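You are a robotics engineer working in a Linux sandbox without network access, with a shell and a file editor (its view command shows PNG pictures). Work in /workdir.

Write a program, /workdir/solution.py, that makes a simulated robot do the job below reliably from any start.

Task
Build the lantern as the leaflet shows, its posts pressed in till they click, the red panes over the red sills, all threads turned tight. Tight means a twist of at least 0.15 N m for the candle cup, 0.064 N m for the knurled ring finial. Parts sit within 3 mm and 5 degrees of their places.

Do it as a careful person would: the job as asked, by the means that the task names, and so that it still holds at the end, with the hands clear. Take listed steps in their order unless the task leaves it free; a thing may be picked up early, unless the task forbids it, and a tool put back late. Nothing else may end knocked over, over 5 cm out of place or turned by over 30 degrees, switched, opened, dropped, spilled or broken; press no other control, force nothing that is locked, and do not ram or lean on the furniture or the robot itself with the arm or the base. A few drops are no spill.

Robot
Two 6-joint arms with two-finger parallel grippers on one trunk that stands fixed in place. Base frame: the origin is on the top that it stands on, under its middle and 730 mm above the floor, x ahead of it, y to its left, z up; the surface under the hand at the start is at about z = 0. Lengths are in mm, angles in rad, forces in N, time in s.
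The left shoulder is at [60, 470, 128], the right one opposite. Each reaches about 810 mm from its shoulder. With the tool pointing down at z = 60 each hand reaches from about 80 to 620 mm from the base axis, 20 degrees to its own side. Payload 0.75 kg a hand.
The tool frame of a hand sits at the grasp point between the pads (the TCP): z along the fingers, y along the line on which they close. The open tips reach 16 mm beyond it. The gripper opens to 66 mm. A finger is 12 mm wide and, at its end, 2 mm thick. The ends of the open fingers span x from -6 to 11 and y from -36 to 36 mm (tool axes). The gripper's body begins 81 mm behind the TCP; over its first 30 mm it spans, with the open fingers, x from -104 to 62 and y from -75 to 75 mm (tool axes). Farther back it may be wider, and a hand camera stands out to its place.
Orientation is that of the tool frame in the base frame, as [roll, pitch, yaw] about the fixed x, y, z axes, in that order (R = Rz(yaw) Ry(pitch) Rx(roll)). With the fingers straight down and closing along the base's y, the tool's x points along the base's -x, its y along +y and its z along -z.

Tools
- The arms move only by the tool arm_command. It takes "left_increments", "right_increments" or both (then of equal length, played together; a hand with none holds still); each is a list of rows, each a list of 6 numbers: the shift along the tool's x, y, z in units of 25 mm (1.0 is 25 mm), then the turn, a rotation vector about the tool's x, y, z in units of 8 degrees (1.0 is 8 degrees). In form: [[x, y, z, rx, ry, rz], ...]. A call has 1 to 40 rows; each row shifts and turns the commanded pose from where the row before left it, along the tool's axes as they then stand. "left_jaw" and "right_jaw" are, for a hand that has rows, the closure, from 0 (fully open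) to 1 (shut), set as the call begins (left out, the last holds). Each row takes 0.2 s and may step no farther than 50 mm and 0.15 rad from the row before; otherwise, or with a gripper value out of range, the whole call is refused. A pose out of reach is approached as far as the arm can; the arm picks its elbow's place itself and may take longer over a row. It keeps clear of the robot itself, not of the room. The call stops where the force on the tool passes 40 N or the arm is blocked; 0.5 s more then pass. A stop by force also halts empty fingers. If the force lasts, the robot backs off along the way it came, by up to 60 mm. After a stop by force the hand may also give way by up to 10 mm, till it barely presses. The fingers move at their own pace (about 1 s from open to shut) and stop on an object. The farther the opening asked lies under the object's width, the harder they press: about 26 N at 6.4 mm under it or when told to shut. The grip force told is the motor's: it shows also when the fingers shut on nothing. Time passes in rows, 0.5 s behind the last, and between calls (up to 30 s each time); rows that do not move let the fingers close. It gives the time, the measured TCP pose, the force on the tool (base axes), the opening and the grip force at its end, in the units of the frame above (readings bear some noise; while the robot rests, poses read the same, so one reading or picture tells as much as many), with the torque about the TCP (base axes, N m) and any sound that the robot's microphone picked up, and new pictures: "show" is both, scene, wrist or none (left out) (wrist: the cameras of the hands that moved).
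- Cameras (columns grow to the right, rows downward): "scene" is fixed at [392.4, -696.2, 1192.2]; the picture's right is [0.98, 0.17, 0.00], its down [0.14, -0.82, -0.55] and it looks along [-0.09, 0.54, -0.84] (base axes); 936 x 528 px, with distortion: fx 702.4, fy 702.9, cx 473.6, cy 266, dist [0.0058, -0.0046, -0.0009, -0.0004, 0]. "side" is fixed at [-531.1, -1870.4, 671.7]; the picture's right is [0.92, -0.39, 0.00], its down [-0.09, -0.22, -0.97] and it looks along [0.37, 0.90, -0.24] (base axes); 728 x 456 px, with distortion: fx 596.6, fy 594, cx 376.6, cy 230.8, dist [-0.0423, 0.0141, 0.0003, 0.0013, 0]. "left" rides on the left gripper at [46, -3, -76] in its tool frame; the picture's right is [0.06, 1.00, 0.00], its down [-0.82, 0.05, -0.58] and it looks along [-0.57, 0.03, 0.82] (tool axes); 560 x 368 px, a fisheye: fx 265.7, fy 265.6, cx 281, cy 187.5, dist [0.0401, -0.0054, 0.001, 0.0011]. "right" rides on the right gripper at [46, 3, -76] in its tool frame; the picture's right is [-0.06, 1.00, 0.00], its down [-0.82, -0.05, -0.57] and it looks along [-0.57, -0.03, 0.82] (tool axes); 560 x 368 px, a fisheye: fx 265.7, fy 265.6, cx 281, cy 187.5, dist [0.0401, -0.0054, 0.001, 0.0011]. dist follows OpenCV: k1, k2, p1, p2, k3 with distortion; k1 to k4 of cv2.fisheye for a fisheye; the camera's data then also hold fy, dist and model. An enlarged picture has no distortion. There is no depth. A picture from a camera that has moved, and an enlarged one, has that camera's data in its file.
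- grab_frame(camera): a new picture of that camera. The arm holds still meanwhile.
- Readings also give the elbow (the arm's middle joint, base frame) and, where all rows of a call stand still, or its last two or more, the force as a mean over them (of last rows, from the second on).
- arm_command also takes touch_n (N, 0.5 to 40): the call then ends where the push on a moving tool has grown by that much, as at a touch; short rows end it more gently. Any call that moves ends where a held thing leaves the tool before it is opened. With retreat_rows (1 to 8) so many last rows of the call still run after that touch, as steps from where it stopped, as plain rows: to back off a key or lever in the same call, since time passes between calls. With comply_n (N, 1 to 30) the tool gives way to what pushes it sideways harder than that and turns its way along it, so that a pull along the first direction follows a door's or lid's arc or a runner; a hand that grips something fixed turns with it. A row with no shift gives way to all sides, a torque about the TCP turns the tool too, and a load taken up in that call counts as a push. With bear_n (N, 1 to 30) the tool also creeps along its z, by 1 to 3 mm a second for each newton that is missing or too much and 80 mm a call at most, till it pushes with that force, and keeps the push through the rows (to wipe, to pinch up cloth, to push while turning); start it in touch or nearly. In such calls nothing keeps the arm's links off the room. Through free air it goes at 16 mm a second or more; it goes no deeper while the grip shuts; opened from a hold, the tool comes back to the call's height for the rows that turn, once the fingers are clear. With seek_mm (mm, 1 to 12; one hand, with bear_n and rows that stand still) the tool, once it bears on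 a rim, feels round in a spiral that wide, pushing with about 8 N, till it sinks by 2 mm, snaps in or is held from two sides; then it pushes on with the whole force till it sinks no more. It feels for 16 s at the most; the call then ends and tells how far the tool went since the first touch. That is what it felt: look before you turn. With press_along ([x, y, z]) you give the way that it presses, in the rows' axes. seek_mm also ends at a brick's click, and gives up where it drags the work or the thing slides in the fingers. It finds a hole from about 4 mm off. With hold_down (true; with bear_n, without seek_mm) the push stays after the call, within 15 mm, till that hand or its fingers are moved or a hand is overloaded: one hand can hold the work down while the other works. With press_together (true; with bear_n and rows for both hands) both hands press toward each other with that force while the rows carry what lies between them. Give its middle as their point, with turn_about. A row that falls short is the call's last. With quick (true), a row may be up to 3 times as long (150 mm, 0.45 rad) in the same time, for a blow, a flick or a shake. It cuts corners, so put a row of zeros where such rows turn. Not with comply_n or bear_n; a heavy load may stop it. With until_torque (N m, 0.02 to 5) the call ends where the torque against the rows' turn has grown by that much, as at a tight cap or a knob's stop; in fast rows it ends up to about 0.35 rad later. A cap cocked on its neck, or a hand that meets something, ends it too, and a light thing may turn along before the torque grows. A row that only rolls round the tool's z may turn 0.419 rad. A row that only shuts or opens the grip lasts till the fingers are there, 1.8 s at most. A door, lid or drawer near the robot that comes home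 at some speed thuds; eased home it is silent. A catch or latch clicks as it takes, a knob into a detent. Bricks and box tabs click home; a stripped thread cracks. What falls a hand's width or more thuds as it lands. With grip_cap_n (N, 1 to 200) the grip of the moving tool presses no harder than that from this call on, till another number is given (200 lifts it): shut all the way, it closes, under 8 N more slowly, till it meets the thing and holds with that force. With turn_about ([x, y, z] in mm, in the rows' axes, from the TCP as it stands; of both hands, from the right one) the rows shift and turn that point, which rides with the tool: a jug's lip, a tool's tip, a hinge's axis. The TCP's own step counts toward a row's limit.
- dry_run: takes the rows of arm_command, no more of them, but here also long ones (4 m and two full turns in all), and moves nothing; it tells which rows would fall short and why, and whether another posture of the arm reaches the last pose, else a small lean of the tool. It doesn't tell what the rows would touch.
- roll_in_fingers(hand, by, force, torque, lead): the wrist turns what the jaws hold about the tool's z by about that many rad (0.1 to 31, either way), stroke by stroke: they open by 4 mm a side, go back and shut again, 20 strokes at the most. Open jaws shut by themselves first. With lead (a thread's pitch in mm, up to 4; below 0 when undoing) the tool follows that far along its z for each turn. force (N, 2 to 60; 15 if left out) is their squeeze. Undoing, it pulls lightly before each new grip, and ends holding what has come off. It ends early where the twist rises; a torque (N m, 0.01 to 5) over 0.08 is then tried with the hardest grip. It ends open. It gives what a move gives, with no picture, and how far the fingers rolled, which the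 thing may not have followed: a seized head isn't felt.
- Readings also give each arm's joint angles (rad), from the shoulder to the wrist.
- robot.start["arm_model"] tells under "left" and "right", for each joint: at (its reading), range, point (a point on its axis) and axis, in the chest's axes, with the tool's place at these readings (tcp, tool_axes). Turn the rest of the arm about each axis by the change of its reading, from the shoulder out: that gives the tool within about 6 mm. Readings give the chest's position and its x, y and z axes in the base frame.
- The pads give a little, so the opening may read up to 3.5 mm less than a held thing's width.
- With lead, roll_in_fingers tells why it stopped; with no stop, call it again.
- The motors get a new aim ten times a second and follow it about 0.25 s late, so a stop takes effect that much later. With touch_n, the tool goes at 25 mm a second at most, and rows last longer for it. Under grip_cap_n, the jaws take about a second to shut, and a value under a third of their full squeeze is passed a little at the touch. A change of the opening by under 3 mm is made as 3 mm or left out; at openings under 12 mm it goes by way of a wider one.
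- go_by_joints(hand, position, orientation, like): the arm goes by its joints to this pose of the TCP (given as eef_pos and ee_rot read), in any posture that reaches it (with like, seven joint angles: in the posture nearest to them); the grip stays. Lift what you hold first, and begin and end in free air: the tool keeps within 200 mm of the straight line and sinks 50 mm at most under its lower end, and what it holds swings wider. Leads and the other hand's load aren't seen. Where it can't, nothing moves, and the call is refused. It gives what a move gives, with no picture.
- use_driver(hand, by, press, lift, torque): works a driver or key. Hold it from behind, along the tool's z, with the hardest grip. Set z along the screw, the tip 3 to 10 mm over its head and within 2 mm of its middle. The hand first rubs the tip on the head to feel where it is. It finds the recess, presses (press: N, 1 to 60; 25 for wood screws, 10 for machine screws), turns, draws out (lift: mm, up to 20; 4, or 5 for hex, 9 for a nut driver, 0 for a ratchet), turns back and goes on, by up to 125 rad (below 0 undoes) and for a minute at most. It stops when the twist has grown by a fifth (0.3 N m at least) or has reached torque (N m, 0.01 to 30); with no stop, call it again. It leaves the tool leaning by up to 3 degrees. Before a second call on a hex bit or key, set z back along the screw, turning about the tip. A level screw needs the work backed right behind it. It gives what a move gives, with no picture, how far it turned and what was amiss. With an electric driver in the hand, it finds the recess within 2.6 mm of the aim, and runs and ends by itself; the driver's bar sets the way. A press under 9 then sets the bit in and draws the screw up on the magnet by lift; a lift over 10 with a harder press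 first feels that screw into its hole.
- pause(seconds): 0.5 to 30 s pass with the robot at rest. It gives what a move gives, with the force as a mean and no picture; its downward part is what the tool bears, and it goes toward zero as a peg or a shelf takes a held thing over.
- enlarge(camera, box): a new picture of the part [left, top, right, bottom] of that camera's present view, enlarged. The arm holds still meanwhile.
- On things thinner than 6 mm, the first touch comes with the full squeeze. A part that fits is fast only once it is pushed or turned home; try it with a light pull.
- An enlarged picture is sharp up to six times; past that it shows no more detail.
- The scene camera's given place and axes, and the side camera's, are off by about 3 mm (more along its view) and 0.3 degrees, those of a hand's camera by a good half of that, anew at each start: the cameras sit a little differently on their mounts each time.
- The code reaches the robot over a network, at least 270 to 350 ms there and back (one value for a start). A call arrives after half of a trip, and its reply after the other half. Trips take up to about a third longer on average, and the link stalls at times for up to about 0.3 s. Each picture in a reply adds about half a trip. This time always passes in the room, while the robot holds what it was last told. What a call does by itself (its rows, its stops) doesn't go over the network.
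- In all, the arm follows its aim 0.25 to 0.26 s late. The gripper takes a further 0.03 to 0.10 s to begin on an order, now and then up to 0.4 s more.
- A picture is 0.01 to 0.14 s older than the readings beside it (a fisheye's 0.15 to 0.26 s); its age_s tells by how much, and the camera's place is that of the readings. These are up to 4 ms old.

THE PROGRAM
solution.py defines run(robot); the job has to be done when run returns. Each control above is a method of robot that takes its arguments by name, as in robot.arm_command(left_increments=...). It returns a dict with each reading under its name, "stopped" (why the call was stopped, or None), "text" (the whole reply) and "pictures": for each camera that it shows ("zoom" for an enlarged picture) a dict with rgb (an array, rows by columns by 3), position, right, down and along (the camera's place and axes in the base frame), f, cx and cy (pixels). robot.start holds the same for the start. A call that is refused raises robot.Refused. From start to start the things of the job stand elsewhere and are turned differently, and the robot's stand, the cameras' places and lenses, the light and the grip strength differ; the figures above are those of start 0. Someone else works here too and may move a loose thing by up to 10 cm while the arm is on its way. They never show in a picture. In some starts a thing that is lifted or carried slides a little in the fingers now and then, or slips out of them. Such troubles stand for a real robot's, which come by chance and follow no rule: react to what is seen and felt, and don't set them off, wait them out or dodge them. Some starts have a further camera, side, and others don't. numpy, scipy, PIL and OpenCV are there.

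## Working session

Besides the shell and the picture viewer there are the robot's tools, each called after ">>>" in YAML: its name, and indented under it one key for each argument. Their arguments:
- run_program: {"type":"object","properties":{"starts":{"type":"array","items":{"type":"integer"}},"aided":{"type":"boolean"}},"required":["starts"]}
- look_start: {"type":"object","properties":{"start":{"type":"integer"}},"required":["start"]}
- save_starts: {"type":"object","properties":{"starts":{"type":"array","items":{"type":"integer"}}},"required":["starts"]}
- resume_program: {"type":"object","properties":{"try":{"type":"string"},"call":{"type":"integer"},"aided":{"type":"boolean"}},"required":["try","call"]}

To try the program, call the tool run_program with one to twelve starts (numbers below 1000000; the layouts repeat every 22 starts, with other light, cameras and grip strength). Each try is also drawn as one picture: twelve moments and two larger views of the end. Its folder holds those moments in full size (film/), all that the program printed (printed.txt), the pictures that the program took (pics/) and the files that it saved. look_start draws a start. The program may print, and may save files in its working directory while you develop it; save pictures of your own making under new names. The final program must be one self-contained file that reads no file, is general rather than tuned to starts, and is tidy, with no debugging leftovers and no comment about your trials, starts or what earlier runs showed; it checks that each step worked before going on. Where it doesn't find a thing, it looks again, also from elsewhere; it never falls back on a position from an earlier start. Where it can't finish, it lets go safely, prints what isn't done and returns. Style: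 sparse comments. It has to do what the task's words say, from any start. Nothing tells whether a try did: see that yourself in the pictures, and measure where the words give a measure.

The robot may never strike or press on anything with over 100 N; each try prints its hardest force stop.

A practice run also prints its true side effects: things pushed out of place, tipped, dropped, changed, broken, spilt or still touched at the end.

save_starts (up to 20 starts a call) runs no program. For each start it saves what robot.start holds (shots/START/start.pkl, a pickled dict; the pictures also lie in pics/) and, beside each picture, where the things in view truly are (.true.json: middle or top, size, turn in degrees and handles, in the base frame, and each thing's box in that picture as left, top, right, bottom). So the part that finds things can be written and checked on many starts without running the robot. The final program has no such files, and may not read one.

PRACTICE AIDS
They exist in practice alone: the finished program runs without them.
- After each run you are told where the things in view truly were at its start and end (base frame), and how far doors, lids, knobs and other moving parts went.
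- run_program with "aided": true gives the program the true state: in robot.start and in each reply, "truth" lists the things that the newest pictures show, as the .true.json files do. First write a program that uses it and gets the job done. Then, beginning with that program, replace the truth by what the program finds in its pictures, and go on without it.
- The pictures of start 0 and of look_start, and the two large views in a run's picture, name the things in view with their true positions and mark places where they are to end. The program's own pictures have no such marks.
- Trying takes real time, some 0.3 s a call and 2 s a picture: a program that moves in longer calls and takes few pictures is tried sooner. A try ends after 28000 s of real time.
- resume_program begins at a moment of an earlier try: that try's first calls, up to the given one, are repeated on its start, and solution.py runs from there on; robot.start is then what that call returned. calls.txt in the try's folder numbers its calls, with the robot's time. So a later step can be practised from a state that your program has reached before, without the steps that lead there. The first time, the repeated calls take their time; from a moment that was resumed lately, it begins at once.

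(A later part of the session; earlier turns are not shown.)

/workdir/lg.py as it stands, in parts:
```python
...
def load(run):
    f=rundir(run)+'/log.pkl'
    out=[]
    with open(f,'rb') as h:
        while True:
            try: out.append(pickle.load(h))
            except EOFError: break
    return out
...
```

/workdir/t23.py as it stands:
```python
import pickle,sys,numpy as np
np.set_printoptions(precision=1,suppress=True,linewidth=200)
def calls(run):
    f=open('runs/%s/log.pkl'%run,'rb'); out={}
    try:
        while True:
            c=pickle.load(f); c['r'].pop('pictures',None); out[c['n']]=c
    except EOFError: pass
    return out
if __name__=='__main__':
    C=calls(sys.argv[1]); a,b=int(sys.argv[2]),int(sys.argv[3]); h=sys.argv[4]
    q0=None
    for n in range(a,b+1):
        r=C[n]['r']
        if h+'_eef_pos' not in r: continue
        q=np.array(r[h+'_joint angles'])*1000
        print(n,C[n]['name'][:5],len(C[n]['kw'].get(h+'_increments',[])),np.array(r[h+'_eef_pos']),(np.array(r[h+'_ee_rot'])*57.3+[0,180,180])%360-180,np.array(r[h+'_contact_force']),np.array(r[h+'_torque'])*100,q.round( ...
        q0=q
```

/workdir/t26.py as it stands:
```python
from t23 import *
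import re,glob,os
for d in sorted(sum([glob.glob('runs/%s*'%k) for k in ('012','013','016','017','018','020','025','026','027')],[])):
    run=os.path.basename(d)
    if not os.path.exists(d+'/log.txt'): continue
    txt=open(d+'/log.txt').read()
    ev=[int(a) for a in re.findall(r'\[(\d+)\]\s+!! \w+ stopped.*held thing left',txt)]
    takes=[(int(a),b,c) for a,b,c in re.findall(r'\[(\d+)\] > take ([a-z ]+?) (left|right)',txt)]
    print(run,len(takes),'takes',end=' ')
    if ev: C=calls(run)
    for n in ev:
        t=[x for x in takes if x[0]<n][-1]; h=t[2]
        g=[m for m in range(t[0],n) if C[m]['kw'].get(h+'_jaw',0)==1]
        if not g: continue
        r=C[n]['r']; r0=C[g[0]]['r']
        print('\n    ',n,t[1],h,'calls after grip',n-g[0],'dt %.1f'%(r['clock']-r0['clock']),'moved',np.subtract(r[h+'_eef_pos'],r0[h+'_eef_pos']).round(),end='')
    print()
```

```bash
cd /workdir && cat src/e_arm.py; sed -n 1,144p src/d_parts.py
```

```text
# ---------------------------------------------------------------- the arms

JAW, FINGER_TIP, PAD = 66.0, 16.0, np.array([2.5, 0, 11.0])
JOINT_LOW = np.array([-2.6, -0.9, 0.5, -2.3, 0.25, -2.9])
JOINT_HIGH = np.array([2.6, 1.33, 2.65, 2.3, 2.1, 2.9])
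JOINT_PLAY = np.array([[0, 3], [-1, 13], [-3, 10], [0, 3], [0, 5], [0, 5]]) * 1e-3  # middle and half width
JOINT_JITTER = np.array([1.2, 2.5, 2.5, 2, 2.5, 3]) * 1e-3
JOINT_GIVE = 1 / np.array([100, 265, 260, 40, 120, 20]) * 1e-3  # rad per N mm
SUBSETS = grid(*[(0, 1)] * 6)


def finger_shape(side):
    s = Shape()
    cuts = [[(x, side * (0.075 * (FINGER_TIP - z) + y), z) for x in xs for y in (0, thick)] for z, xs, thick in (
        (FINGER_TIP, (-3.5, 8.5), 2), (-30, (-17, 18), 17), (-40, (-20, 21), 20), (-45, (-22, 26), 20),
        (-53, (-24, 27.5), 20), (-62, (-22, 22), 20), (-82, (-18, 20), 20))]
    s.solid(np.vstack(cuts[:3]))
    s.solid(np.vstack(cuts[2:]))
    return s.done()


def blocks_shape(spacing, *blocks):
    s = Shape()
    for block in blocks:
        s.solid(grid(*block) if len(block) == 3 else block)
    return s.done(spacing)


FINGERS = finger_shape(1), finger_shape(-1)
PALM = blocks_shape(18, ((-27, 27), (-78, 78), (-110, -79)), ((27, 63), (-12, 12), (-96, -66)),
                    ((-105, -27), (-32, 32), (-136, -81)), ((-36, 30), (-36, 36), (-232, -110)))
FOREARM = blocks_shape(40, ((-30, 30), (-42, 42), (-25, 300)))
UPPER_ARM = blocks_shape(45, np.vstack([rectangle(28, 38, 60), grid((-84, 30), (-40, 40), (265, 330))]))
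ARM_SHAPES = [UPPER_ARM, FOREARM, PALM, *FINGERS]


class Chain:
    """Kinematics of one arm: waist, shoulder, elbow and a wrist of three joints."""

    def __init__(self, model, chest):
        self.shoulder, elbow, wrist = apply(chest, np.array(model['point'])[[1, 3, 5]])
        self.upper, self.fore = norm(elbow - self.shoulder), norm(wrist - elbow)
        self.hand = norm(apply(chest, model['tcp']) - wrist)

    def frames(self, q):
        waist = rz(q[..., 0])
        upper = pose(waist @ ry(q[..., 1]), self.shoulder)
        fore = upper @ pose(ry(q[..., 2]), EZ * self.upper)
        wrist = pose(rz(q[..., 3]) @ ry(q[..., 4]) @ rz(q[..., 5]), EZ * self.fore)
        return upper, fore, fore @ wrist @ shift(EZ * self.hand)

    def fk(self, q):
        return self.frames(q)[2]

    def ik(self, T):
        d = T[..., :3, 3] - self.hand * T[..., :3, 2] - self.shoulder
        a, b, c = self.upper, self.fore, norm(d)
        bend = np.arccos(np.clip((c * c - a * a - b * b) / (2 * a * b), -1, 1))
        lift = np.arccos(d[..., 2] / c) - np.arctan2(b * np.sin(bend), a + b * np.cos(bend))
        W = (rz(heading(d)) @ ry(lift + bend)).swapaxes(-1, -2) @ T[..., :3, :3]
        return np.stack([heading(d), lift, bend, heading(W[..., 2]), np.arccos(np.clip(W[..., 2, 2], -1, 1)),
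                         np.arctan2(W[..., 2, 1], -W[..., 2, 0])], -1)


def within_limits(q, slack=0.0):
    return ((q > JOINT_LOW - slack) & (q < JOINT_HIGH + slack)).all(-1)


class Arm:
    """One arm. It learns where it truly is from its camera, and how far its joints trail their aims."""

    ERRORS = np.array([0.03, 0.015, 0.015, 0.05, 0.02, 0.06, 7, 7, 1.5, 2, 2, 2, 0.004, 0.004, 0.004])

    def __init__(self, robot, name, heard):
        self.robot, self.name, start = robot, name, robot.start
        self.chain = Chain(start['arm_model'][name], pose(np.array(start['chest axes']).T, start['chest position']))
        self.foot, self.heard = shift(self.chain.shoulder * [1, 1, 0]), heard
        self.read(start)
        self.aim = self.q.copy()
        self.play, self.play_doubt = JOINT_PLAY.copy(), np.eye(2) * np.full((6, 1, 1), 0.003 ** 2)
        self.lens = View(start['pictures'][name])
        self.mount = inv(self.chain.fk(self.q)) @ self.lens.T
        self.held, self.hold, self.first_hold, self.hold_doubt, self.least_opening = None, None, None, None, 0.0
        self.forget()

    def forget(self):
        self.errors, self.doubt, self.sightings, self.bias = np.zeros(15), np.diag(self.ERRORS ** 2), [], np.eye(4)

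    def read(self, reply):
        self.reply = reply
        self.heard.update((reply.get('heard') or '').replace(',', ' ').split())
        T = pose(Rotation.from_euler('xyz', reply[self.name + '_ee_rot']).as_matrix(), reply[self.name + '_eef_pos'])
        self.q, self.opening = self.chain.ik(T), reply[self.name + '_grip_width']

    def frames(self, q=None):
        q = self.q if q is None else q
        return [self.bias @ shift(self.errors[6:9]) @ T for T in self.chain.frames(q + self.errors[:6])]

    def tool(self, q=None):
        return self.frames(q)[2]

    def solve(self, T):
        return self.chain.ik(inv(self.bias @ shift(self.errors[6:9])) @ T) - self.errors[:6]

    def jacobian(self, point=PAD):
        return gap(self.tool() @ shift(point), self.tool(self.q + 1e-5 * np.eye(6)) @ shift(point)).T / 1e-5

    def parts(self, q=None, opening=None):
        upper, fore, tool = self.frames(q)
        half = EY * (self.opening if opening is None else opening) / 2
        return list(zip(ARM_SHAPES, (upper, fore, tool, tool @ shift(half), tool @ shift(-half))))

    def bulk(self, q=None):
        return self.parts(q) + ([(self.held.shape, self.tool(q) @ self.hold)] if self.held else [])

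    def camera_on_tool(self):
        return pose(rot(self.errors[12:]), self.errors[9:12]) @ self.mount

    def camera_tool(self, q, errors):
        """The tool's pose as it would follow from its camera's, for a set of errors."""
        T = shift(errors[..., 6:9]) @ self.chain.fk(q + errors[..., :6])
        return T @ pose(rot(errors[..., 12:]), errors[..., 9:12])

    def slopes(self, q):
        T = self.camera_tool(q, self.errors)
        nudged = self.camera_tool(q[..., None, :], self.errors + 1e-5 * np.eye(15))
        return T, gap(T[..., None, :, :], nudged).swapaxes(-1, -2) / 1e-5

    def spread(self):
        """How far the camera may be from where it is thought to be."""
        J = self.slopes(self.q)[1]
        return np.sqrt(np.diag(J @ self.doubt @ J.T) + np.repeat([1.2, 0.005], 3) ** 2)

    def learn(self, camera, info):
        """Takes in a measured pose of the camera."""
        cov = np.linalg.inv(info + np.diag(np.repeat([50, 0.3], 3) ** -2.0)) + np.diag(np.repeat([0.5, 0.002], 3) ** 2)
        alike = [s for s in self.sightings if np.abs(s[0] - self.q).max() < 0.08]
        self.sightings = [s for s in self.sightings if all(s is not a for a in alike[1:])]
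        self.sightings.append((self.q, camera @ inv(self.mount), np.linalg.inv(cov)))
        q, seen, W = (np.array(v) for v in zip(*self.sightings))
        for _ in range(4):
            T, J = self.slopes(q)
            e = gap(T, seen)
            trust = 1 / (1 + np.einsum('ni,nij,nj->n', e, W, e) / 30)
            JW = J.swapaxes(1, 2) @ W * trust[:, None, None]
            self.doubt = np.linalg.inv((JW @ J).sum(0) + np.diag(self.ERRORS ** -2))
            self.errors = self.errors + self.doubt @ ((JW @ e[..., None]).sum(0)[:, 0] - self.errors / self.ERRORS ** 2)
        self.bias = camera @ inv(self.camera_tool(self.q, self.errors) @ self.mount)

    def steps(self, path, pace):
        """A path of joint angles, from here on, cut into even steps of about pace millimetres."""
        path = np.vstack([self.q, path])
        fine = np.vstack([path[:1]] + [np.linspace(a, b, 9)[1:] for a, b in zip(path[:-1], path[1:])])
        T = self.chain.fk(fine)
        d = gap(T[:-1], T[1:])
        size = np.max([norm(d[:, :3]), 300 * norm(d[:, 3:]), 200 * np.abs(np.diff(fine, axis=0)).max(1)], 0)
        along = np.r_[0, np.cumsum(size + 1e-9)]
        at = np.linspace(0, along[-1], int(along[-1] / pace) + 2)
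        return np.stack([np.interp(at, along, v) for v in fine.T], 1)

    def send(self, aims, jaw=None, **options):
        """Gives the arm a row of aims."""
        aims = [*aims, aims[-1], aims[-1]]
        if jaw is not None:
            options[self.name + '_jaw'] = float(np.clip(1 - jaw / JAW, 0, 1))
        while aims:
            turn = self.chain.fk(np.array([self.aim, aims[0]]))
            d = gap(*turn)
            count = int(max(norm(d[:3]) / 45, norm(d[3:]) / 0.14)) + 1
            aims[:1] = np.linspace(self.aim, aims[0], count + 1)[1:]
            T = self.chain.fk(np.array([self.aim] + aims[:40]))
            D = inv(T[:-1]) @ T[1:]
            rows = np.c_[D[:, :3, 3] / 25, rotvec(D[:, :3, :3]) / (8 * DEG)]
            fits = (norm(rows[:, :3]) < 1.9) & (norm(rows[:, 3:]) * 8 * DEG < 0.145)
            count = len(rows) if fits.all() else int(np.argmin(fits))
            self.read(self.robot.arm_command(**{self.name + '_increments': rows[:count].tolist()}, **options))
            self.aim, aims = aims[count - 1], aims[count:]
            if self.reply['stopped']:
                self.aim = self.q.copy()
                raise Trouble('the %s arm was %s' % (self.name, self.reply['stopped']))
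            if 'out of reach' in self.reply['text']:
                wish, self.aim = self.aim, np.clip(self.aim, *(self.q + self.lead(self.q, way) for way in (-1, 1)))
                if np.abs(wish - self.aim).max() > 0.08:
                    raise Trouble('the %s arm fell short' % self.name)
            if self.held and self.opening < self.least_opening:
                raise Trouble('the %s slipped' % self.held.name)

    def lead(self, q, way):
        """How far each aim has to lie ahead of its joint to move it one way (1) or the other (-1)."""
        reach = norm((self.chain.fk(q)[..., :3, 3] - self.chain.shoulder)[..., :2])
        weight = np.multiply.outer(np.maximum(reach - 280, 0), [0, 4e-5, 0, 0, 0, 0])
        return self.play[:, 0] - weight + way * (self.play[:, 1] + weight)

    def learn_play(self, before, way):
        gone = self.q - before
        miss = self.aim - self.q - self.lead(self.q, way)
        stuck = way * gone < 0.001
        miss = np.clip(miss + 0.002 * way * stuck, -0.03, 0.03)
        drift = np.minimum(0.0004 + 0.02 * np.abs(gone).max(), 0.005)
        P = self.play_doubt + np.diag([drift, 0.25 * drift]) ** 2
        h = np.c_[np.ones(6), way] * ((np.abs(way) == 1) & (~stuck | (way * miss > 0)))[:, None]
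        Ph = np.einsum('jab,jb->ja', P, h)
        gain = Ph / ((Ph * h).sum(1) + JOINT_JITTER ** 2)[:, None]
        self.play = np.maximum(self.play + gain * miss[:, None], [-1, 0.001])
        self.play_doubt = P - gain[:, :, None] * Ph[:, None, :]

    def follow(self, path, pace=26, push=None, free=True, **options):
        """Moves along a path of joint angles, each aim led by its joint's play; push is a force to end with."""
        Q, before, ways = self.steps(path, pace), self.q, [np.zeros(6)]
        for step in np.diff(Q, axis=0):
            ways.append(np.clip(ways[-1] + step / 0.002, -1, 1))
        aims = Q + self.lead(Q, np.array(ways[1:2] + ways[1:]))
        if push is not None:
            load = JOINT_GIVE * (push @ self.jacobian()[:3])
            load += self.lead(Q[-1], np.clip(load / 0.004, -1, 1))
            aims = np.vstack([aims, np.linspace(aims[-1], Q[-1] + load, int(norm(push) / 3) + 2)[1:]])
        self.send(aims, **options)
        if free and push is None:
            self.learn_play(before, ways[-1])

    def nudge(self, change, learn=True):
        """Turns some joints a little, while the aims of the others rest within their play."""
        before, way = self.q, np.sign(change)
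        taut = before + self.lead(before, 0.6 * way)
        self.send(np.linspace(taut, before + change + self.lead(before, way), int(np.abs(change).max() / 0.008) + 3))
        if learn:
            self.learn_play(before, np.where(np.abs(self.q - before) > 0.005, np.sign(self.q - before), way))

    def settle(self, T, point=PAD, above=0.0, within=(0.7, 1.8, 0.7 * DEG), tries=7):
        """Creeps up on pose T, by as few joints as will do; within: across, in height, in angle at a point of the tool.

        With above, it stays that much higher, at a place from which the shoulder alone lowers it through T."""
        for attempt in range(tries):
            J, W = self.jacobian(point), np.diag(1 / np.repeat(within, (2, 1, 3)))
            e = gap(self.tool() @ shift(point), T @ shift(point))
            if above:
                W[:2, 2] = -J[:2, 1] / J[2, 1] / within[0]
                e = e + J[:, 1] / J[2, 1] * above
            A, e = W @ J * SUBSETS[:, None], W @ e
            changes = np.linalg.pinv(A) @ e * SUBSETS
            left = norm(np.einsum('sij,sj->si', A, changes) - e) ** 2 + 0.5 * ((A * JOINT_JITTER) ** 2).sum((1, 2))
            change = changes[left.argmin()]
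            if np.abs(e).max() < 1 or not change.any():
                return
            self.nudge(change / max(np.abs(change).max() / 0.1, 1))

    def dip(self, depth):
        """Lowers the tool by the shoulder alone, so that it keeps its place across."""
        self.nudge(np.eye(6)[1] * depth / -self.jacobian(self.hold[:3, 3])[2, 1], learn=False)

    def line(self, T):
        """Joint angles along the straight way to pose T."""
        here = self.tool()
        d = gap(here, T)
        count = int(max(norm(d[:3]) / 10, norm(d[3:]) / 0.05)) + 1
        Q = self.solve(moved(here, np.linspace(0, 1, count + 1)[1:, None] * d))
        if not within_limits(Q, 0.12).all() or np.abs(np.diff(np.vstack([self.q, Q]), axis=0)).max() > 0.6:
            raise Trouble('the %s arm cannot reach there' % self.name)
        return Q

    def slide(self, T, pace=12, **options):
        self.follow(self.line(T), pace, **options)

    def grip(self, opening, force=200):
        self.send([self.aim], jaw=opening, grip_cap_n=force)


# ---------------------------------------------------------------- the kit's parts (mm)

BOARD_TOP = 10.0
POST_CIRCLE, SOCKET_FLOOR, SOCKET_TOP, SILL_TOP, STUD_TOP = 68.0, 8.0, 21.0, 24.0, 16.4
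SILL_CIRCLE = POST_CIRCLE * np.cos(30 * DEG)
POST_FOOT, POST_LENGTH, POST_SHOULDER = 10.0, 125.0, 116.0
PANE_HALF, PANE_HEIGHT = 29.0, 100.0
DOME_PLATE, DOME_NECK, DOME_STUD = 7.0, 85.0, 93.0
CUP_FOOT, RING_SEAT, DOME_SEAT = 8.8, 126.4, 128.2
POST_HOLES = [(x, y) for y in (165, 225, 285) for x in (-50, -115)]
PANE_SLOTS = [(x, y) for y in (-200, -290) for x in (60, -15, -90)]
POST_RACK, PANE_RACK = (-82.5, 225, 57.5, 85, 12), (-15, -245, 95, 85, 20)


def board_shape():
    s = Shape(0.95)
    s.prism(rectangle(165, 410, -BOARD_TOP), rectangle(165, 410), 0.5, 0, 0.2)
    s.loop(rectangle(161, 406))
    for x, y, dx, dy, h in (POST_RACK, PANE_RACK):
        s.prism(rectangle(dx, dy) + [x, y, 0], rectangle(dx, dy, h) + [x, y, 0], 1, 0.5, 0.3)
    return s.done(500)


def base_shape():
    s = Shape()
    s.prism(polygon(89.5, 6), polygon(89.5, 6, 4), 1, 0, 0.4)
    s.prism(polygon(83.2, 6, 4), polygon(83.2, 6, SOCKET_FLOOR), 0.4, 0, 0)
    for k in range(6):
        at = polar(POST_CIRCLE, k * 60 * DEG)
        corners = [polygon(r, 6, z, 30 * DEG, at) for r in (13.36, 8.24) for z in (SOCKET_FLOOR, SOCKET_TOP)]
        s.loop(corners[1])
        s.loop(corners[3], 1.5)
        for j in range(6):
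            s.solid(np.vstack([c[[j - 1, j]] for c in corners]))
            s.line(corners[0][j], corners[1][j], 0.4)
        T = pose(rz((k * 60 + 30) * DEG)) @ shift(EX * SILL_CIRCLE)
        s.prism(apply(T, rectangle(4.85, 22.4, SOCKET_FLOOR)), apply(T, rectangle(4.85, 22.4, SILL_TOP)), 1, 0, 0)
    s.wall([(3, SOCKET_FLOOR), (3, STUD_TOP - 1)])
    s.circle(2, STUD_TOP)
    return s.done(500)


def post_shape():
    s = Shape()
    s.prism(polygon(7.9, 6, 0, 30 * DEG), polygon(7.9, 6, 12, 30 * DEG), 0, 0.5, 0.5)
    s.wall([(10.5, 12), (10.5, 13.5)], 0)
    s.circle(10.5, 13.5, 1.5)
    s.wall([(4.6, 13.5), (4.6, 110)], 0)
    s.wall([(3, POST_SHOULDER), (3, 121)])
    s.wall([(3, 121), (0.8, POST_LENGTH)])
    for k in range(6):
        T = pose(rz((k * 60 + 30) * DEG))

        def pair(x, y, z):
            return [apply(T @ pose(rz(-side * 30 * DEG)), [x, side * y, z]) for side in (-1, 1)]
        low, high, top = pair(9.18, 1.56, 13.5), pair(9.18, 1.56, 109.6), pair(9.2, 2.95, POST_SHOULDER)
        ridge, tip = apply(T, [[9.67, 0, 13.5], [9.67, 0, POST_SHOULDER]]), apply(T, [5.9, 0, POST_SHOULDER])
        s.solid(np.vstack([low, high, top, ridge, tip, pair(4.6, 1.56, 13.5), pair(4.6, 1.56, 109.6)]))
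        s.line(*ridge, 0.5)
        for a, b, c in zip(low, high, top):
            s.line(a, b)
            s.line(b, c)
        s.loop([ridge[1], top[0], tip, top[1]], 1.5)
    return s.done()


def pane_shape():
    s = Shape(0.87)
    s.prism(rectangle(1, PANE_HALF), rectangle(1, PANE_HALF, PANE_HEIGHT), 1, 1, 1)
    return s.done()


def ring_shape():
    s = Shape()
    for k in range(6):
        at = polar(POST_CIRCLE, k * 60 * DEG)
        s.wall([(9.8, 0), (9.8, 9)], 0.5, at=at)
        s.circle(3.75, 9, 2, at)
        T = pose(rz((k * 60 + 30) * DEG))
        s.solid(apply(T, [[x, y * x * 0.577, z] for x in (53.25, 64.6) for y in (-1, 1) for z in (0, 9)]))
        for z, weight in ((9, 1), (0, 0.4)):
            arc = polar(9.8, (k * 60 + np.linspace(-85, 85, 14)) * DEG, z) + at
            for a, b in zip(arc[:-1], arc[1:]):
                s.line(a, b, weight)
            for x in (53.25, 64.6):
                s.line(apply(T, [x, -25, z]), apply(T, [x, 25, z]), weight)
    return s.done()


def dome_shape():
    s = Shape()
    s.prism(polygon(74, 6, DOME_PLATE), polygon(74, 6, 9.6), 1, 0, 0.7)
    s.wall([(47, 9.6), (49.6, 20), (51, 29), (47.7, 38), (41.3, 48), (27.2, 58), (14.3, 65.5)], 0.6)
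    s.wall([(11.9, 68), (11.9, DOME_NECK)])
    s.wall([(3, DOME_NECK), (3, DOME_STUD - 1)])
    for r, z, weight in ((47.3, 9.6, 0.4), (38.85, 50.4, 0.6), (14.3, 65.5, 0.6), (11.9, 68, 0.6),
                         (11.9, DOME_NECK, 1.5), (2, DOME_STUD, 1.5)):
        s.circle(r, z, weight)
    return s.done()


def cup_shape():
    s = Shape()
    for r, z, weight in ((22.5, 30, 1.5), (20.1, 30, 1.5), (21.55, 12, 0.7), (11, 0, 0.4)):
        s.circle(r, z, weight)
    s.wall([(21.55, 12), (21.55, 28)], 0.7, solid=False)
    s.wall([(11, 0), (11, 12)], 0.5)
    s.wall([(21.55, 12), (21.55, 14)], 0)
    corners = [polygon(r, 12, z) for r in (21.7, 20.7) for z in (12, 30)]
    for j in range(12):
        s.solid(np.vstack([c[[j - 1, j]] for c in corners]))
    return s.done()


def candle_shape(body=1.0):
    s = Shape()
    s.wall([(18, 2), (18, 44.5)], body)
    s.wall([(16, 0), (18, 2)], 0)
    s.wall([(18, 44.5), (16.5, 45.7)], 0)
    for r, z, weight in ((17.8, 45, 1), (18, 2, 0.5), (16, 0, 0.7)):
        s.circle(r, z, weight * body)
    s.tube([EZ * 46.5, EZ * 52], 0.7, 1 - body)
    return s.done()


def finial_shape(loop_weight=1.0, pass_mark=0.83):
    s = Shape(pass_mark)
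    s.wall([(12, 0), (12, 12.85)])
    s.wall([(12, 12.85), (4, 16)], 0)
    for r, z in ((12, 0), (12, 12.85), (4, 0)):
        s.circle(r, z)
    a = np.linspace(-60, 240, 25) * DEG
    loop = np.c_[11.75 * np.cos(a), 0 * a, 27.6 + 11.75 * np.sin(a)]
    s.tube(loop, 2.4, loop_weight)
    for ends in zip(loop[:-3:3], loop[3::3]):
        s.solid(np.vstack([p + 1.6 * np.r_[np.eye(3), -np.eye(3)] for p in ends]))
    return s.done()


BOARD, BASE, POST, PANE, RING = board_shape(), base_shape(), post_shape(), pane_shape(), ring_shape()
DOME, CUP, CANDLE, FINIAL = dome_shape(), cup_shape(), candle_shape(), finial_shape()
WICK, KNURL = candle_shape(0), finial_shape(0, 0.9)
```

View /workdir/start0/pics/000_scene.png

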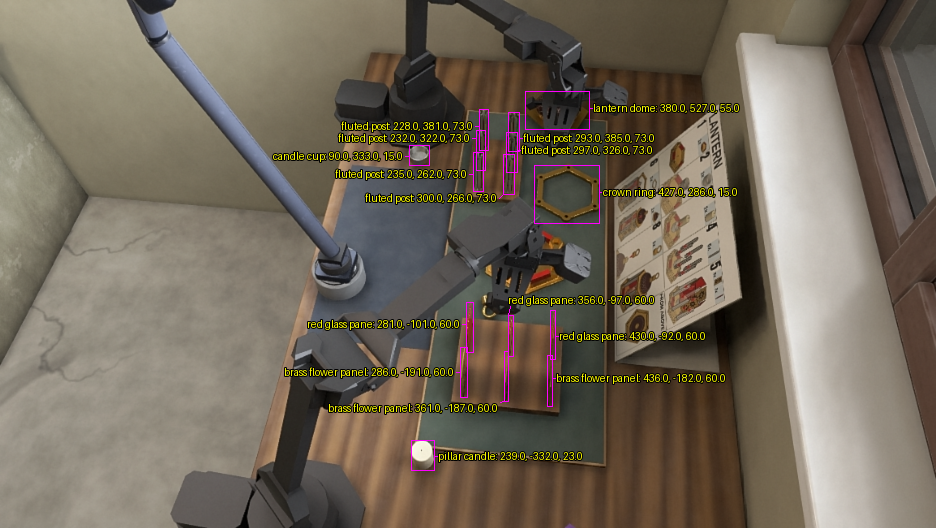

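View /workdir/start0/pics/000_side.png

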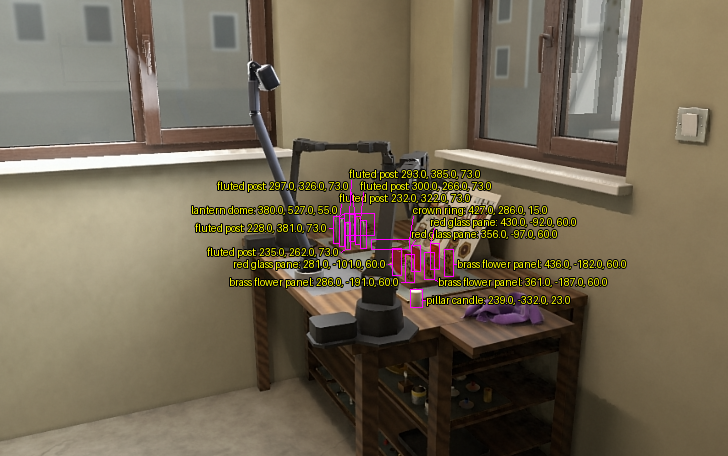

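```bash
cd /workdir && export OMP_NUM_THREADS=1 OPENBLAS_NUM_THREADS=1 && timeout 500 python t26.py 2>&1 | grep -B1 "calls after" | grep -v "^--"; python - <<'E'
import json
print(json.dumps(json.load(open('/workdir/shots/0/pics/000_scene.true.json')) if 0 else [t for t in json.load(open(__import__('glob').glob('/workdir/shots/0/pics/*scene*.true.json')[0]))['things']][:20]))
E
```

```text
016_start21 18 takes 
     359 post left calls after grip 21 dt 40.3 moved [  24. -266.   39.]
017_start31 13 takes 
     148 candle cup left calls after grip 93 dt 272.5 moved [ 284. -236.   20.]
018_start38 19 takes 
     841 finial left calls after grip 3 dt 5.8 moved [  3.  49. 120.]
018_start45 18 takes 
     910 finial right calls after grip 67 dt 180.5 moved [-56. -20.  42.]
018_start47 21 takes 
     393 post left calls after grip 1 dt 2.5 moved [-1.  0. 35.]
     905 crown ring left calls after grip 3 dt 6.4 moved [  5.  -0. 143.]
020_start61 23 takes 
     93 candle cup left calls after grip 3 dt 5.8 moved [ 7. 28. 99.]
     619 red pane right calls after grip 1 dt 2.6 moved [-1. -0. 37.]
025_start11 13 takes 
     194 post left calls after grip 1 dt 2.5 moved [-0.  1. 34.]
025_start2 9 takes 
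     368 post left calls after grip 83 dt 158.8 moved [ 72. 123. -22.]
025_start4 19 takes 
     249 post right calls after grip 1 dt 2.7 moved [ 1.  0. 23.]
025_start6 7 takes 
     427 post left calls after grip 1 dt 2.6 moved [-2.  0. 34.]
025_start7 9 takes 
     529 post left calls after grip 3 dt 5.3 moved [ 3. -3. 82.]
026_start80 19 takes 
     491 red pane left calls after grip 1 dt 2.3 moved [-3.  0. 44.]
026_start93 17 takes 
     303 post left calls after grip 21 dt 38.8 moved [ 104. -192.   34.]
027_start94 19 takes 
     416 post left calls after grip 1 dt 2.0 moved [-1.  1. 35.]
027_start95 18 takes 
     188 candle right calls after grip 4 dt 10.5 moved [ 20.  10. 131.]
027_start96 20 takes 
     70 candle cup left calls after grip 3 dt 6.5 moved [ 158. -109.  102.]
     728 finial right calls after grip 4 dt 9.7 moved [ 20. -15. 124.]
[{"name": "red glass pane", "centre": [281.0, -101.0, 60.0], "size": [58.0, 2.0, 100.0], "yaw": -87.0, "tilt": 2, "foot_top_z": [10.0, 110.0], "box": [466, 302, 473, 352]}, {"name": "brass flower panel", "centre": [286.0, -191.0, 60.0], "size": [58.0, 2.0, 100.0], "yaw": -87.0, "tilt": 2, "foot_top_z": [10.0, 110.0], "box": [460, 347, 467, 397]}, {"name": "red glass pane", "centre": [356.0, -97.0, 60.0], "size": [58.0, 2.0, 100.0], "yaw": -87.0, "tilt": 2, "foot_top_z": [10.0, 110.0], "box": [508, 315, 513, 356]}, {"name": "brass flower panel", "centre": [361.0, -187.0, 60.0], "size": [58.0, 2.0, 100.0], "yaw": -87.0, "tilt": 2, "foot_top_z": [10.0, 110.0], "box": [504, 351, 508, 401]}, {"name": "red glass pane", "centre": [430.0, -92.0, 60.0], "size": [58.0, 2.0, 100.0], "yaw": -87.0, "tilt": 2, "foot_top_z": [10.0, 110.0], "box": [550, 310, 555, 359]}, {"name": "brass flower panel", "centre": [436.0, -182.0, 60.0], "size":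 [58.0, 2.0, 100.0], "yaw": -87.0, "tilt": 2, "foot_top_z": [10.0, 110.0], "box": [547, 355, 552, 406]}, {"name": "pillar candle", "centre": [239.0, -332.0, 23.0], "size": [36.0, 36.0, 46.0], "yaw": -111.0, "tilt": 0, "foot_top_z": [0.0, 46.0], "box": [411, 440, 434, 470]}, {"name": "crown ring", "centre": [427.0, 286.0, 15.0], "size": [156.0, 137.0, 9.0], "yaw": -87.0, "tilt": 0, "foot_top_z": [10.0, 19.0], "box": [534, 165, 599, 223]}, {"name": "lantern dome", "centre": [380.0, 527.0, 55.0], "size": [148.0, 128.0, 93.0], "yaw": -167.0, "tilt": 10, "foot_top_z": [-4.0, 115.0], "box": [525, 91, 589, 129]}, {"name": "fluted post", "centre": [235.0, 262.0, 73.0], "size": [21.0, 21.0, 125.0], "yaw": -87.0, "tilt": 0, "foot_top_z": [10.0, 135.0], "box": [473, 152, 483, 191]}, {"name": "fluted post", "centre": [232.0, 322.0, 73.0], "size": [21.0, 21.0, 125.0], "yaw": -87.0, "tilt": 0, "foot_top_z": [10.0, 135.0], "box": [476, 130, 485, 170]}, {"name": "fluted post", "centre": [228.0, 381.0, 73.0], "size": [21.0, 21.0, 125.0], "yaw": -87.0, "tilt": 0, "foot_top_z": [10.0, 135.0], "box": [479, 109, 488, 150]}, {"name": "fluted post", "centre": [300.0, 266.0, 73.0], "size": [21.0, 21.0, 125.0], "yaw": -87.0, "tilt": 0, "foot_top_z": [10.0, 135.0], "box": [503, 154, 514, 194]}, {"name": "fluted post", "centre": [297.0, 326.0, 73.0], "size": [21.0, 21.0, 125.0], "yaw": -87.0, "tilt": 0, "foot_top_z": [10.0, 135.0], "box": [506, 132, 517, 172]}, {"name": "fluted post", "centre": [293.0, 385.0, 73.0], "size": [21.0, 21.0, 125.0], "yaw": -87.0, "tilt": 0, "foot_top_z": [10.0, 135.0], "box": [508, 112, 519, 151]}, {"name": "candle cup", "centre": [90.0, 333.0, 15.0], "size": [44.0, 44.0, 30.0], "yaw": 16.0, "tilt": 0, "foot_top_z": [0.0, 30.0], "box": [409, 145, 429, 165]}]
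```

```bash
cd /workdir && export OMP_NUM_THREADS=1 OPENBLAS_NUM_THREADS=1 && python - <<'E'
import pickle
for i in range(22):
    s=pickle.load(open(f'/workdir/shots/{i}/start.pkl','rb')); print(i,s['left_eef_pos'],list(s['pictures']))
E
grep -n "hand_over" -r runs/025*/log.txt | head -20; cat lv.sh; cat runv.py
```

```text
0 [387.9, 243.5, 223.2] ['scene', 'right', 'left', 'side']
1 [337.6, 106.2, 223.2] ['scene', 'right', 'left', 'side']
2 [313.7, 164.9, 271.3] ['scene', 'right', 'left', 'side']
3 [341.3, 96.0, 222.7] ['scene', 'right', 'left', 'side']
4 [337.0, 247.5, 260.8] ['scene', 'right', 'left', 'side']
5 [329.7, 130.7, 223.2] ['scene', 'right', 'left', 'side']
6 [369.6, 197.5, 223.8] ['scene', 'right', 'left', 'side']
7 [316.1, 162.1, 293.6] ['scene', 'right', 'left', 'side']
8 [348.9, 231.0, 223.6] ['scene', 'right', 'left', 'side']
9 [296.1, 194.7, 264.4] ['scene', 'right', 'left', 'side']
10 [383.1, 294.7, 249.2] ['scene', 'right', 'left', 'side']
11 [368.0, 199.7, 222.8] ['scene', 'right', 'left', 'side']
12 [308.4, 175.3, 245.8] ['scene', 'right', 'left', 'side']
13 [290.1, 204.6, 291.4] ['scene', 'right', 'left', 'side']
14 [340.1, 101.7, 251.3] ['scene', 'right', 'left', 'side']
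15 [363.2, 209.0, 223.6] ['scene', 'right', 'left', 'side']
16 [356.8, 293.5, 279.1] ['scene', 'right', 'left', 'side']
17 [369.9, 195.3, 223.7] ['scene', 'right', 'left', 'side']
18 [344.8, 83.2, 221.5] ['scene', 'right', 'left', 'side']
19 [315.0, 161.7, 223.3] ['scene', 'right', 'left', 'side']
20 [317.2, 159.2, 246.8] ['scene', 'right', 'left', 'side']
21 [322.6, 147.9, 251.1] ['scene', 'right', 'left', 'side']
runs/025_start4/log.txt:1397:[752] > hand_over brass pane 
runs/025_start4/log.txt:1398:[752] ! trouble in hand_over no way to grip the brass pane
runs/025_start4/log.txt:1409:[755] > hand_over brass pane 
runs/025_start4/log.txt:1410:[755] ! trouble in hand_over no way to grip the brass pane
runs/025_start4/log.txt:1421:[758] > hand_over brass pane 
runs/025_start4/log.txt:1422:[758] ! trouble in hand_over no way to grip the brass pane
runs/025_start4/log.txt:1433:[761] > hand_over brass pane 
runs/025_start4/log.txt:1434:[761] ! trouble in hand_over no way to grip the brass pane
runs/025_start4/log.txt:1443:[762] > hand_over brass pane 
runs/025_start4/log.txt:1444:[762] ! trouble in hand_over no way to grip the brass pane
runs/025_start5/log.txt:855:[502] > hand_over brass pane 
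runs/025_start5/log.txt:866:[509] ! trouble in hand_over the fingers missed the brass pane
runs/025_start5/log.txt:893:[519] > hand_over brass pane 
runs/025_start5/log.txt:904:[527] ! trouble in hand_over the fingers missed the brass pane
runs/025_start5/log.txt:931:[537] > hand_over brass pane 
runs/025_start5/log.txt:942:[545] ! trouble in hand_over the fingers missed the brass pane
runs/025_start5/log.txt:1048:[599] > hand_over red pane 
runs/025_start5/log.txt:1049:[599] ! trouble in hand_over no way to grip the red pane
runs/025_start5/log.txt:1059:[600] > hand_over red pane 
runs/025_start5/log.txt:1060:[600] ! trouble in hand_over no way to grip the red pane
#!/bin/bash
# lv.sh RUN a b [pattern]
d=$(ls -d runs/$1* | head -1)
awk -v a=$2 -v b=$3 'match($0,/^\[[0-9]+\]/){n=substr($0,2,RLENGTH-2)+0} n>=a&&n<=b' $d/log.txt | grep -E "${4:-.}" | grep -v "> travel" | sed -E 's/ sd \[.*//; s/  +/ /g; s/\[ /[/g; s/\. / /g; s/\.\]/]/g' | cut -c1-170
from dev import *
def views(run):
    L={e['n']:e for e in load(run)}; V,F=pickle.load(open(rundir(run)+'/fits.pkl','rb')); out={}
    for n,T,bl,th in V:
        v=View(pic(L[n])); v.T=T; v.blockers=[(eval(s),U,m) for s,U,m in bl]; v.n=n; v.zoom=L[n]['name']=='enlarge'; v.cam=L[n]['kw']['camera']
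        v.things=[]
        for name,s,U,firm,placed in th:
            t=Thing(name,eval(s),U,None,firm); t.placed=placed; v.things.append(t)
        v.fits=[(eval(s),U,sc) for m,_,s,U,sc in F if m==n]; out[n]=v
    return out
def show(run,ns=None,cols=3,w=560,plain=False,out='v/a.png',kit=True):
    V=views(run); ims=[]; ns=[n for n in (ns or V) if n in V]
    for n in ns:
        v=V[n]; k=w/v.size[0]
        if plain: im=v.rgb[...,::-1].copy()
        else:
            fs=[(s,U) for s,U,_ in v.fits]; known=[(t.shape,t.T) for t in v.things if not any(t.shape is s and norm(t.T[:3,3]-U[:3,3])<30 for s,U in fs)]
            im=draw(v,known if kit else [],fs,k,step=7,col=(0,255,0))
            for s,U in fs:
                P,D,_=outline(v,s,U,known,4)
                for p in (v.project(P)+.5)*k-.5: cv2.circle(im,(int(p[0]*16),int(p[1]*16)),10,(255,0,255),-1,cv2.LINE_AA,4)
        ims.append(im)
    mont(out,ims,cols,w,labels=ns)
if __name__=='__main__':
    a=sys.argv; show(a[1],eval(a[2]) if len(a)>2 else None,**(eval('dict(%s)'%a[3]) if len(a)>3 else {}))
```

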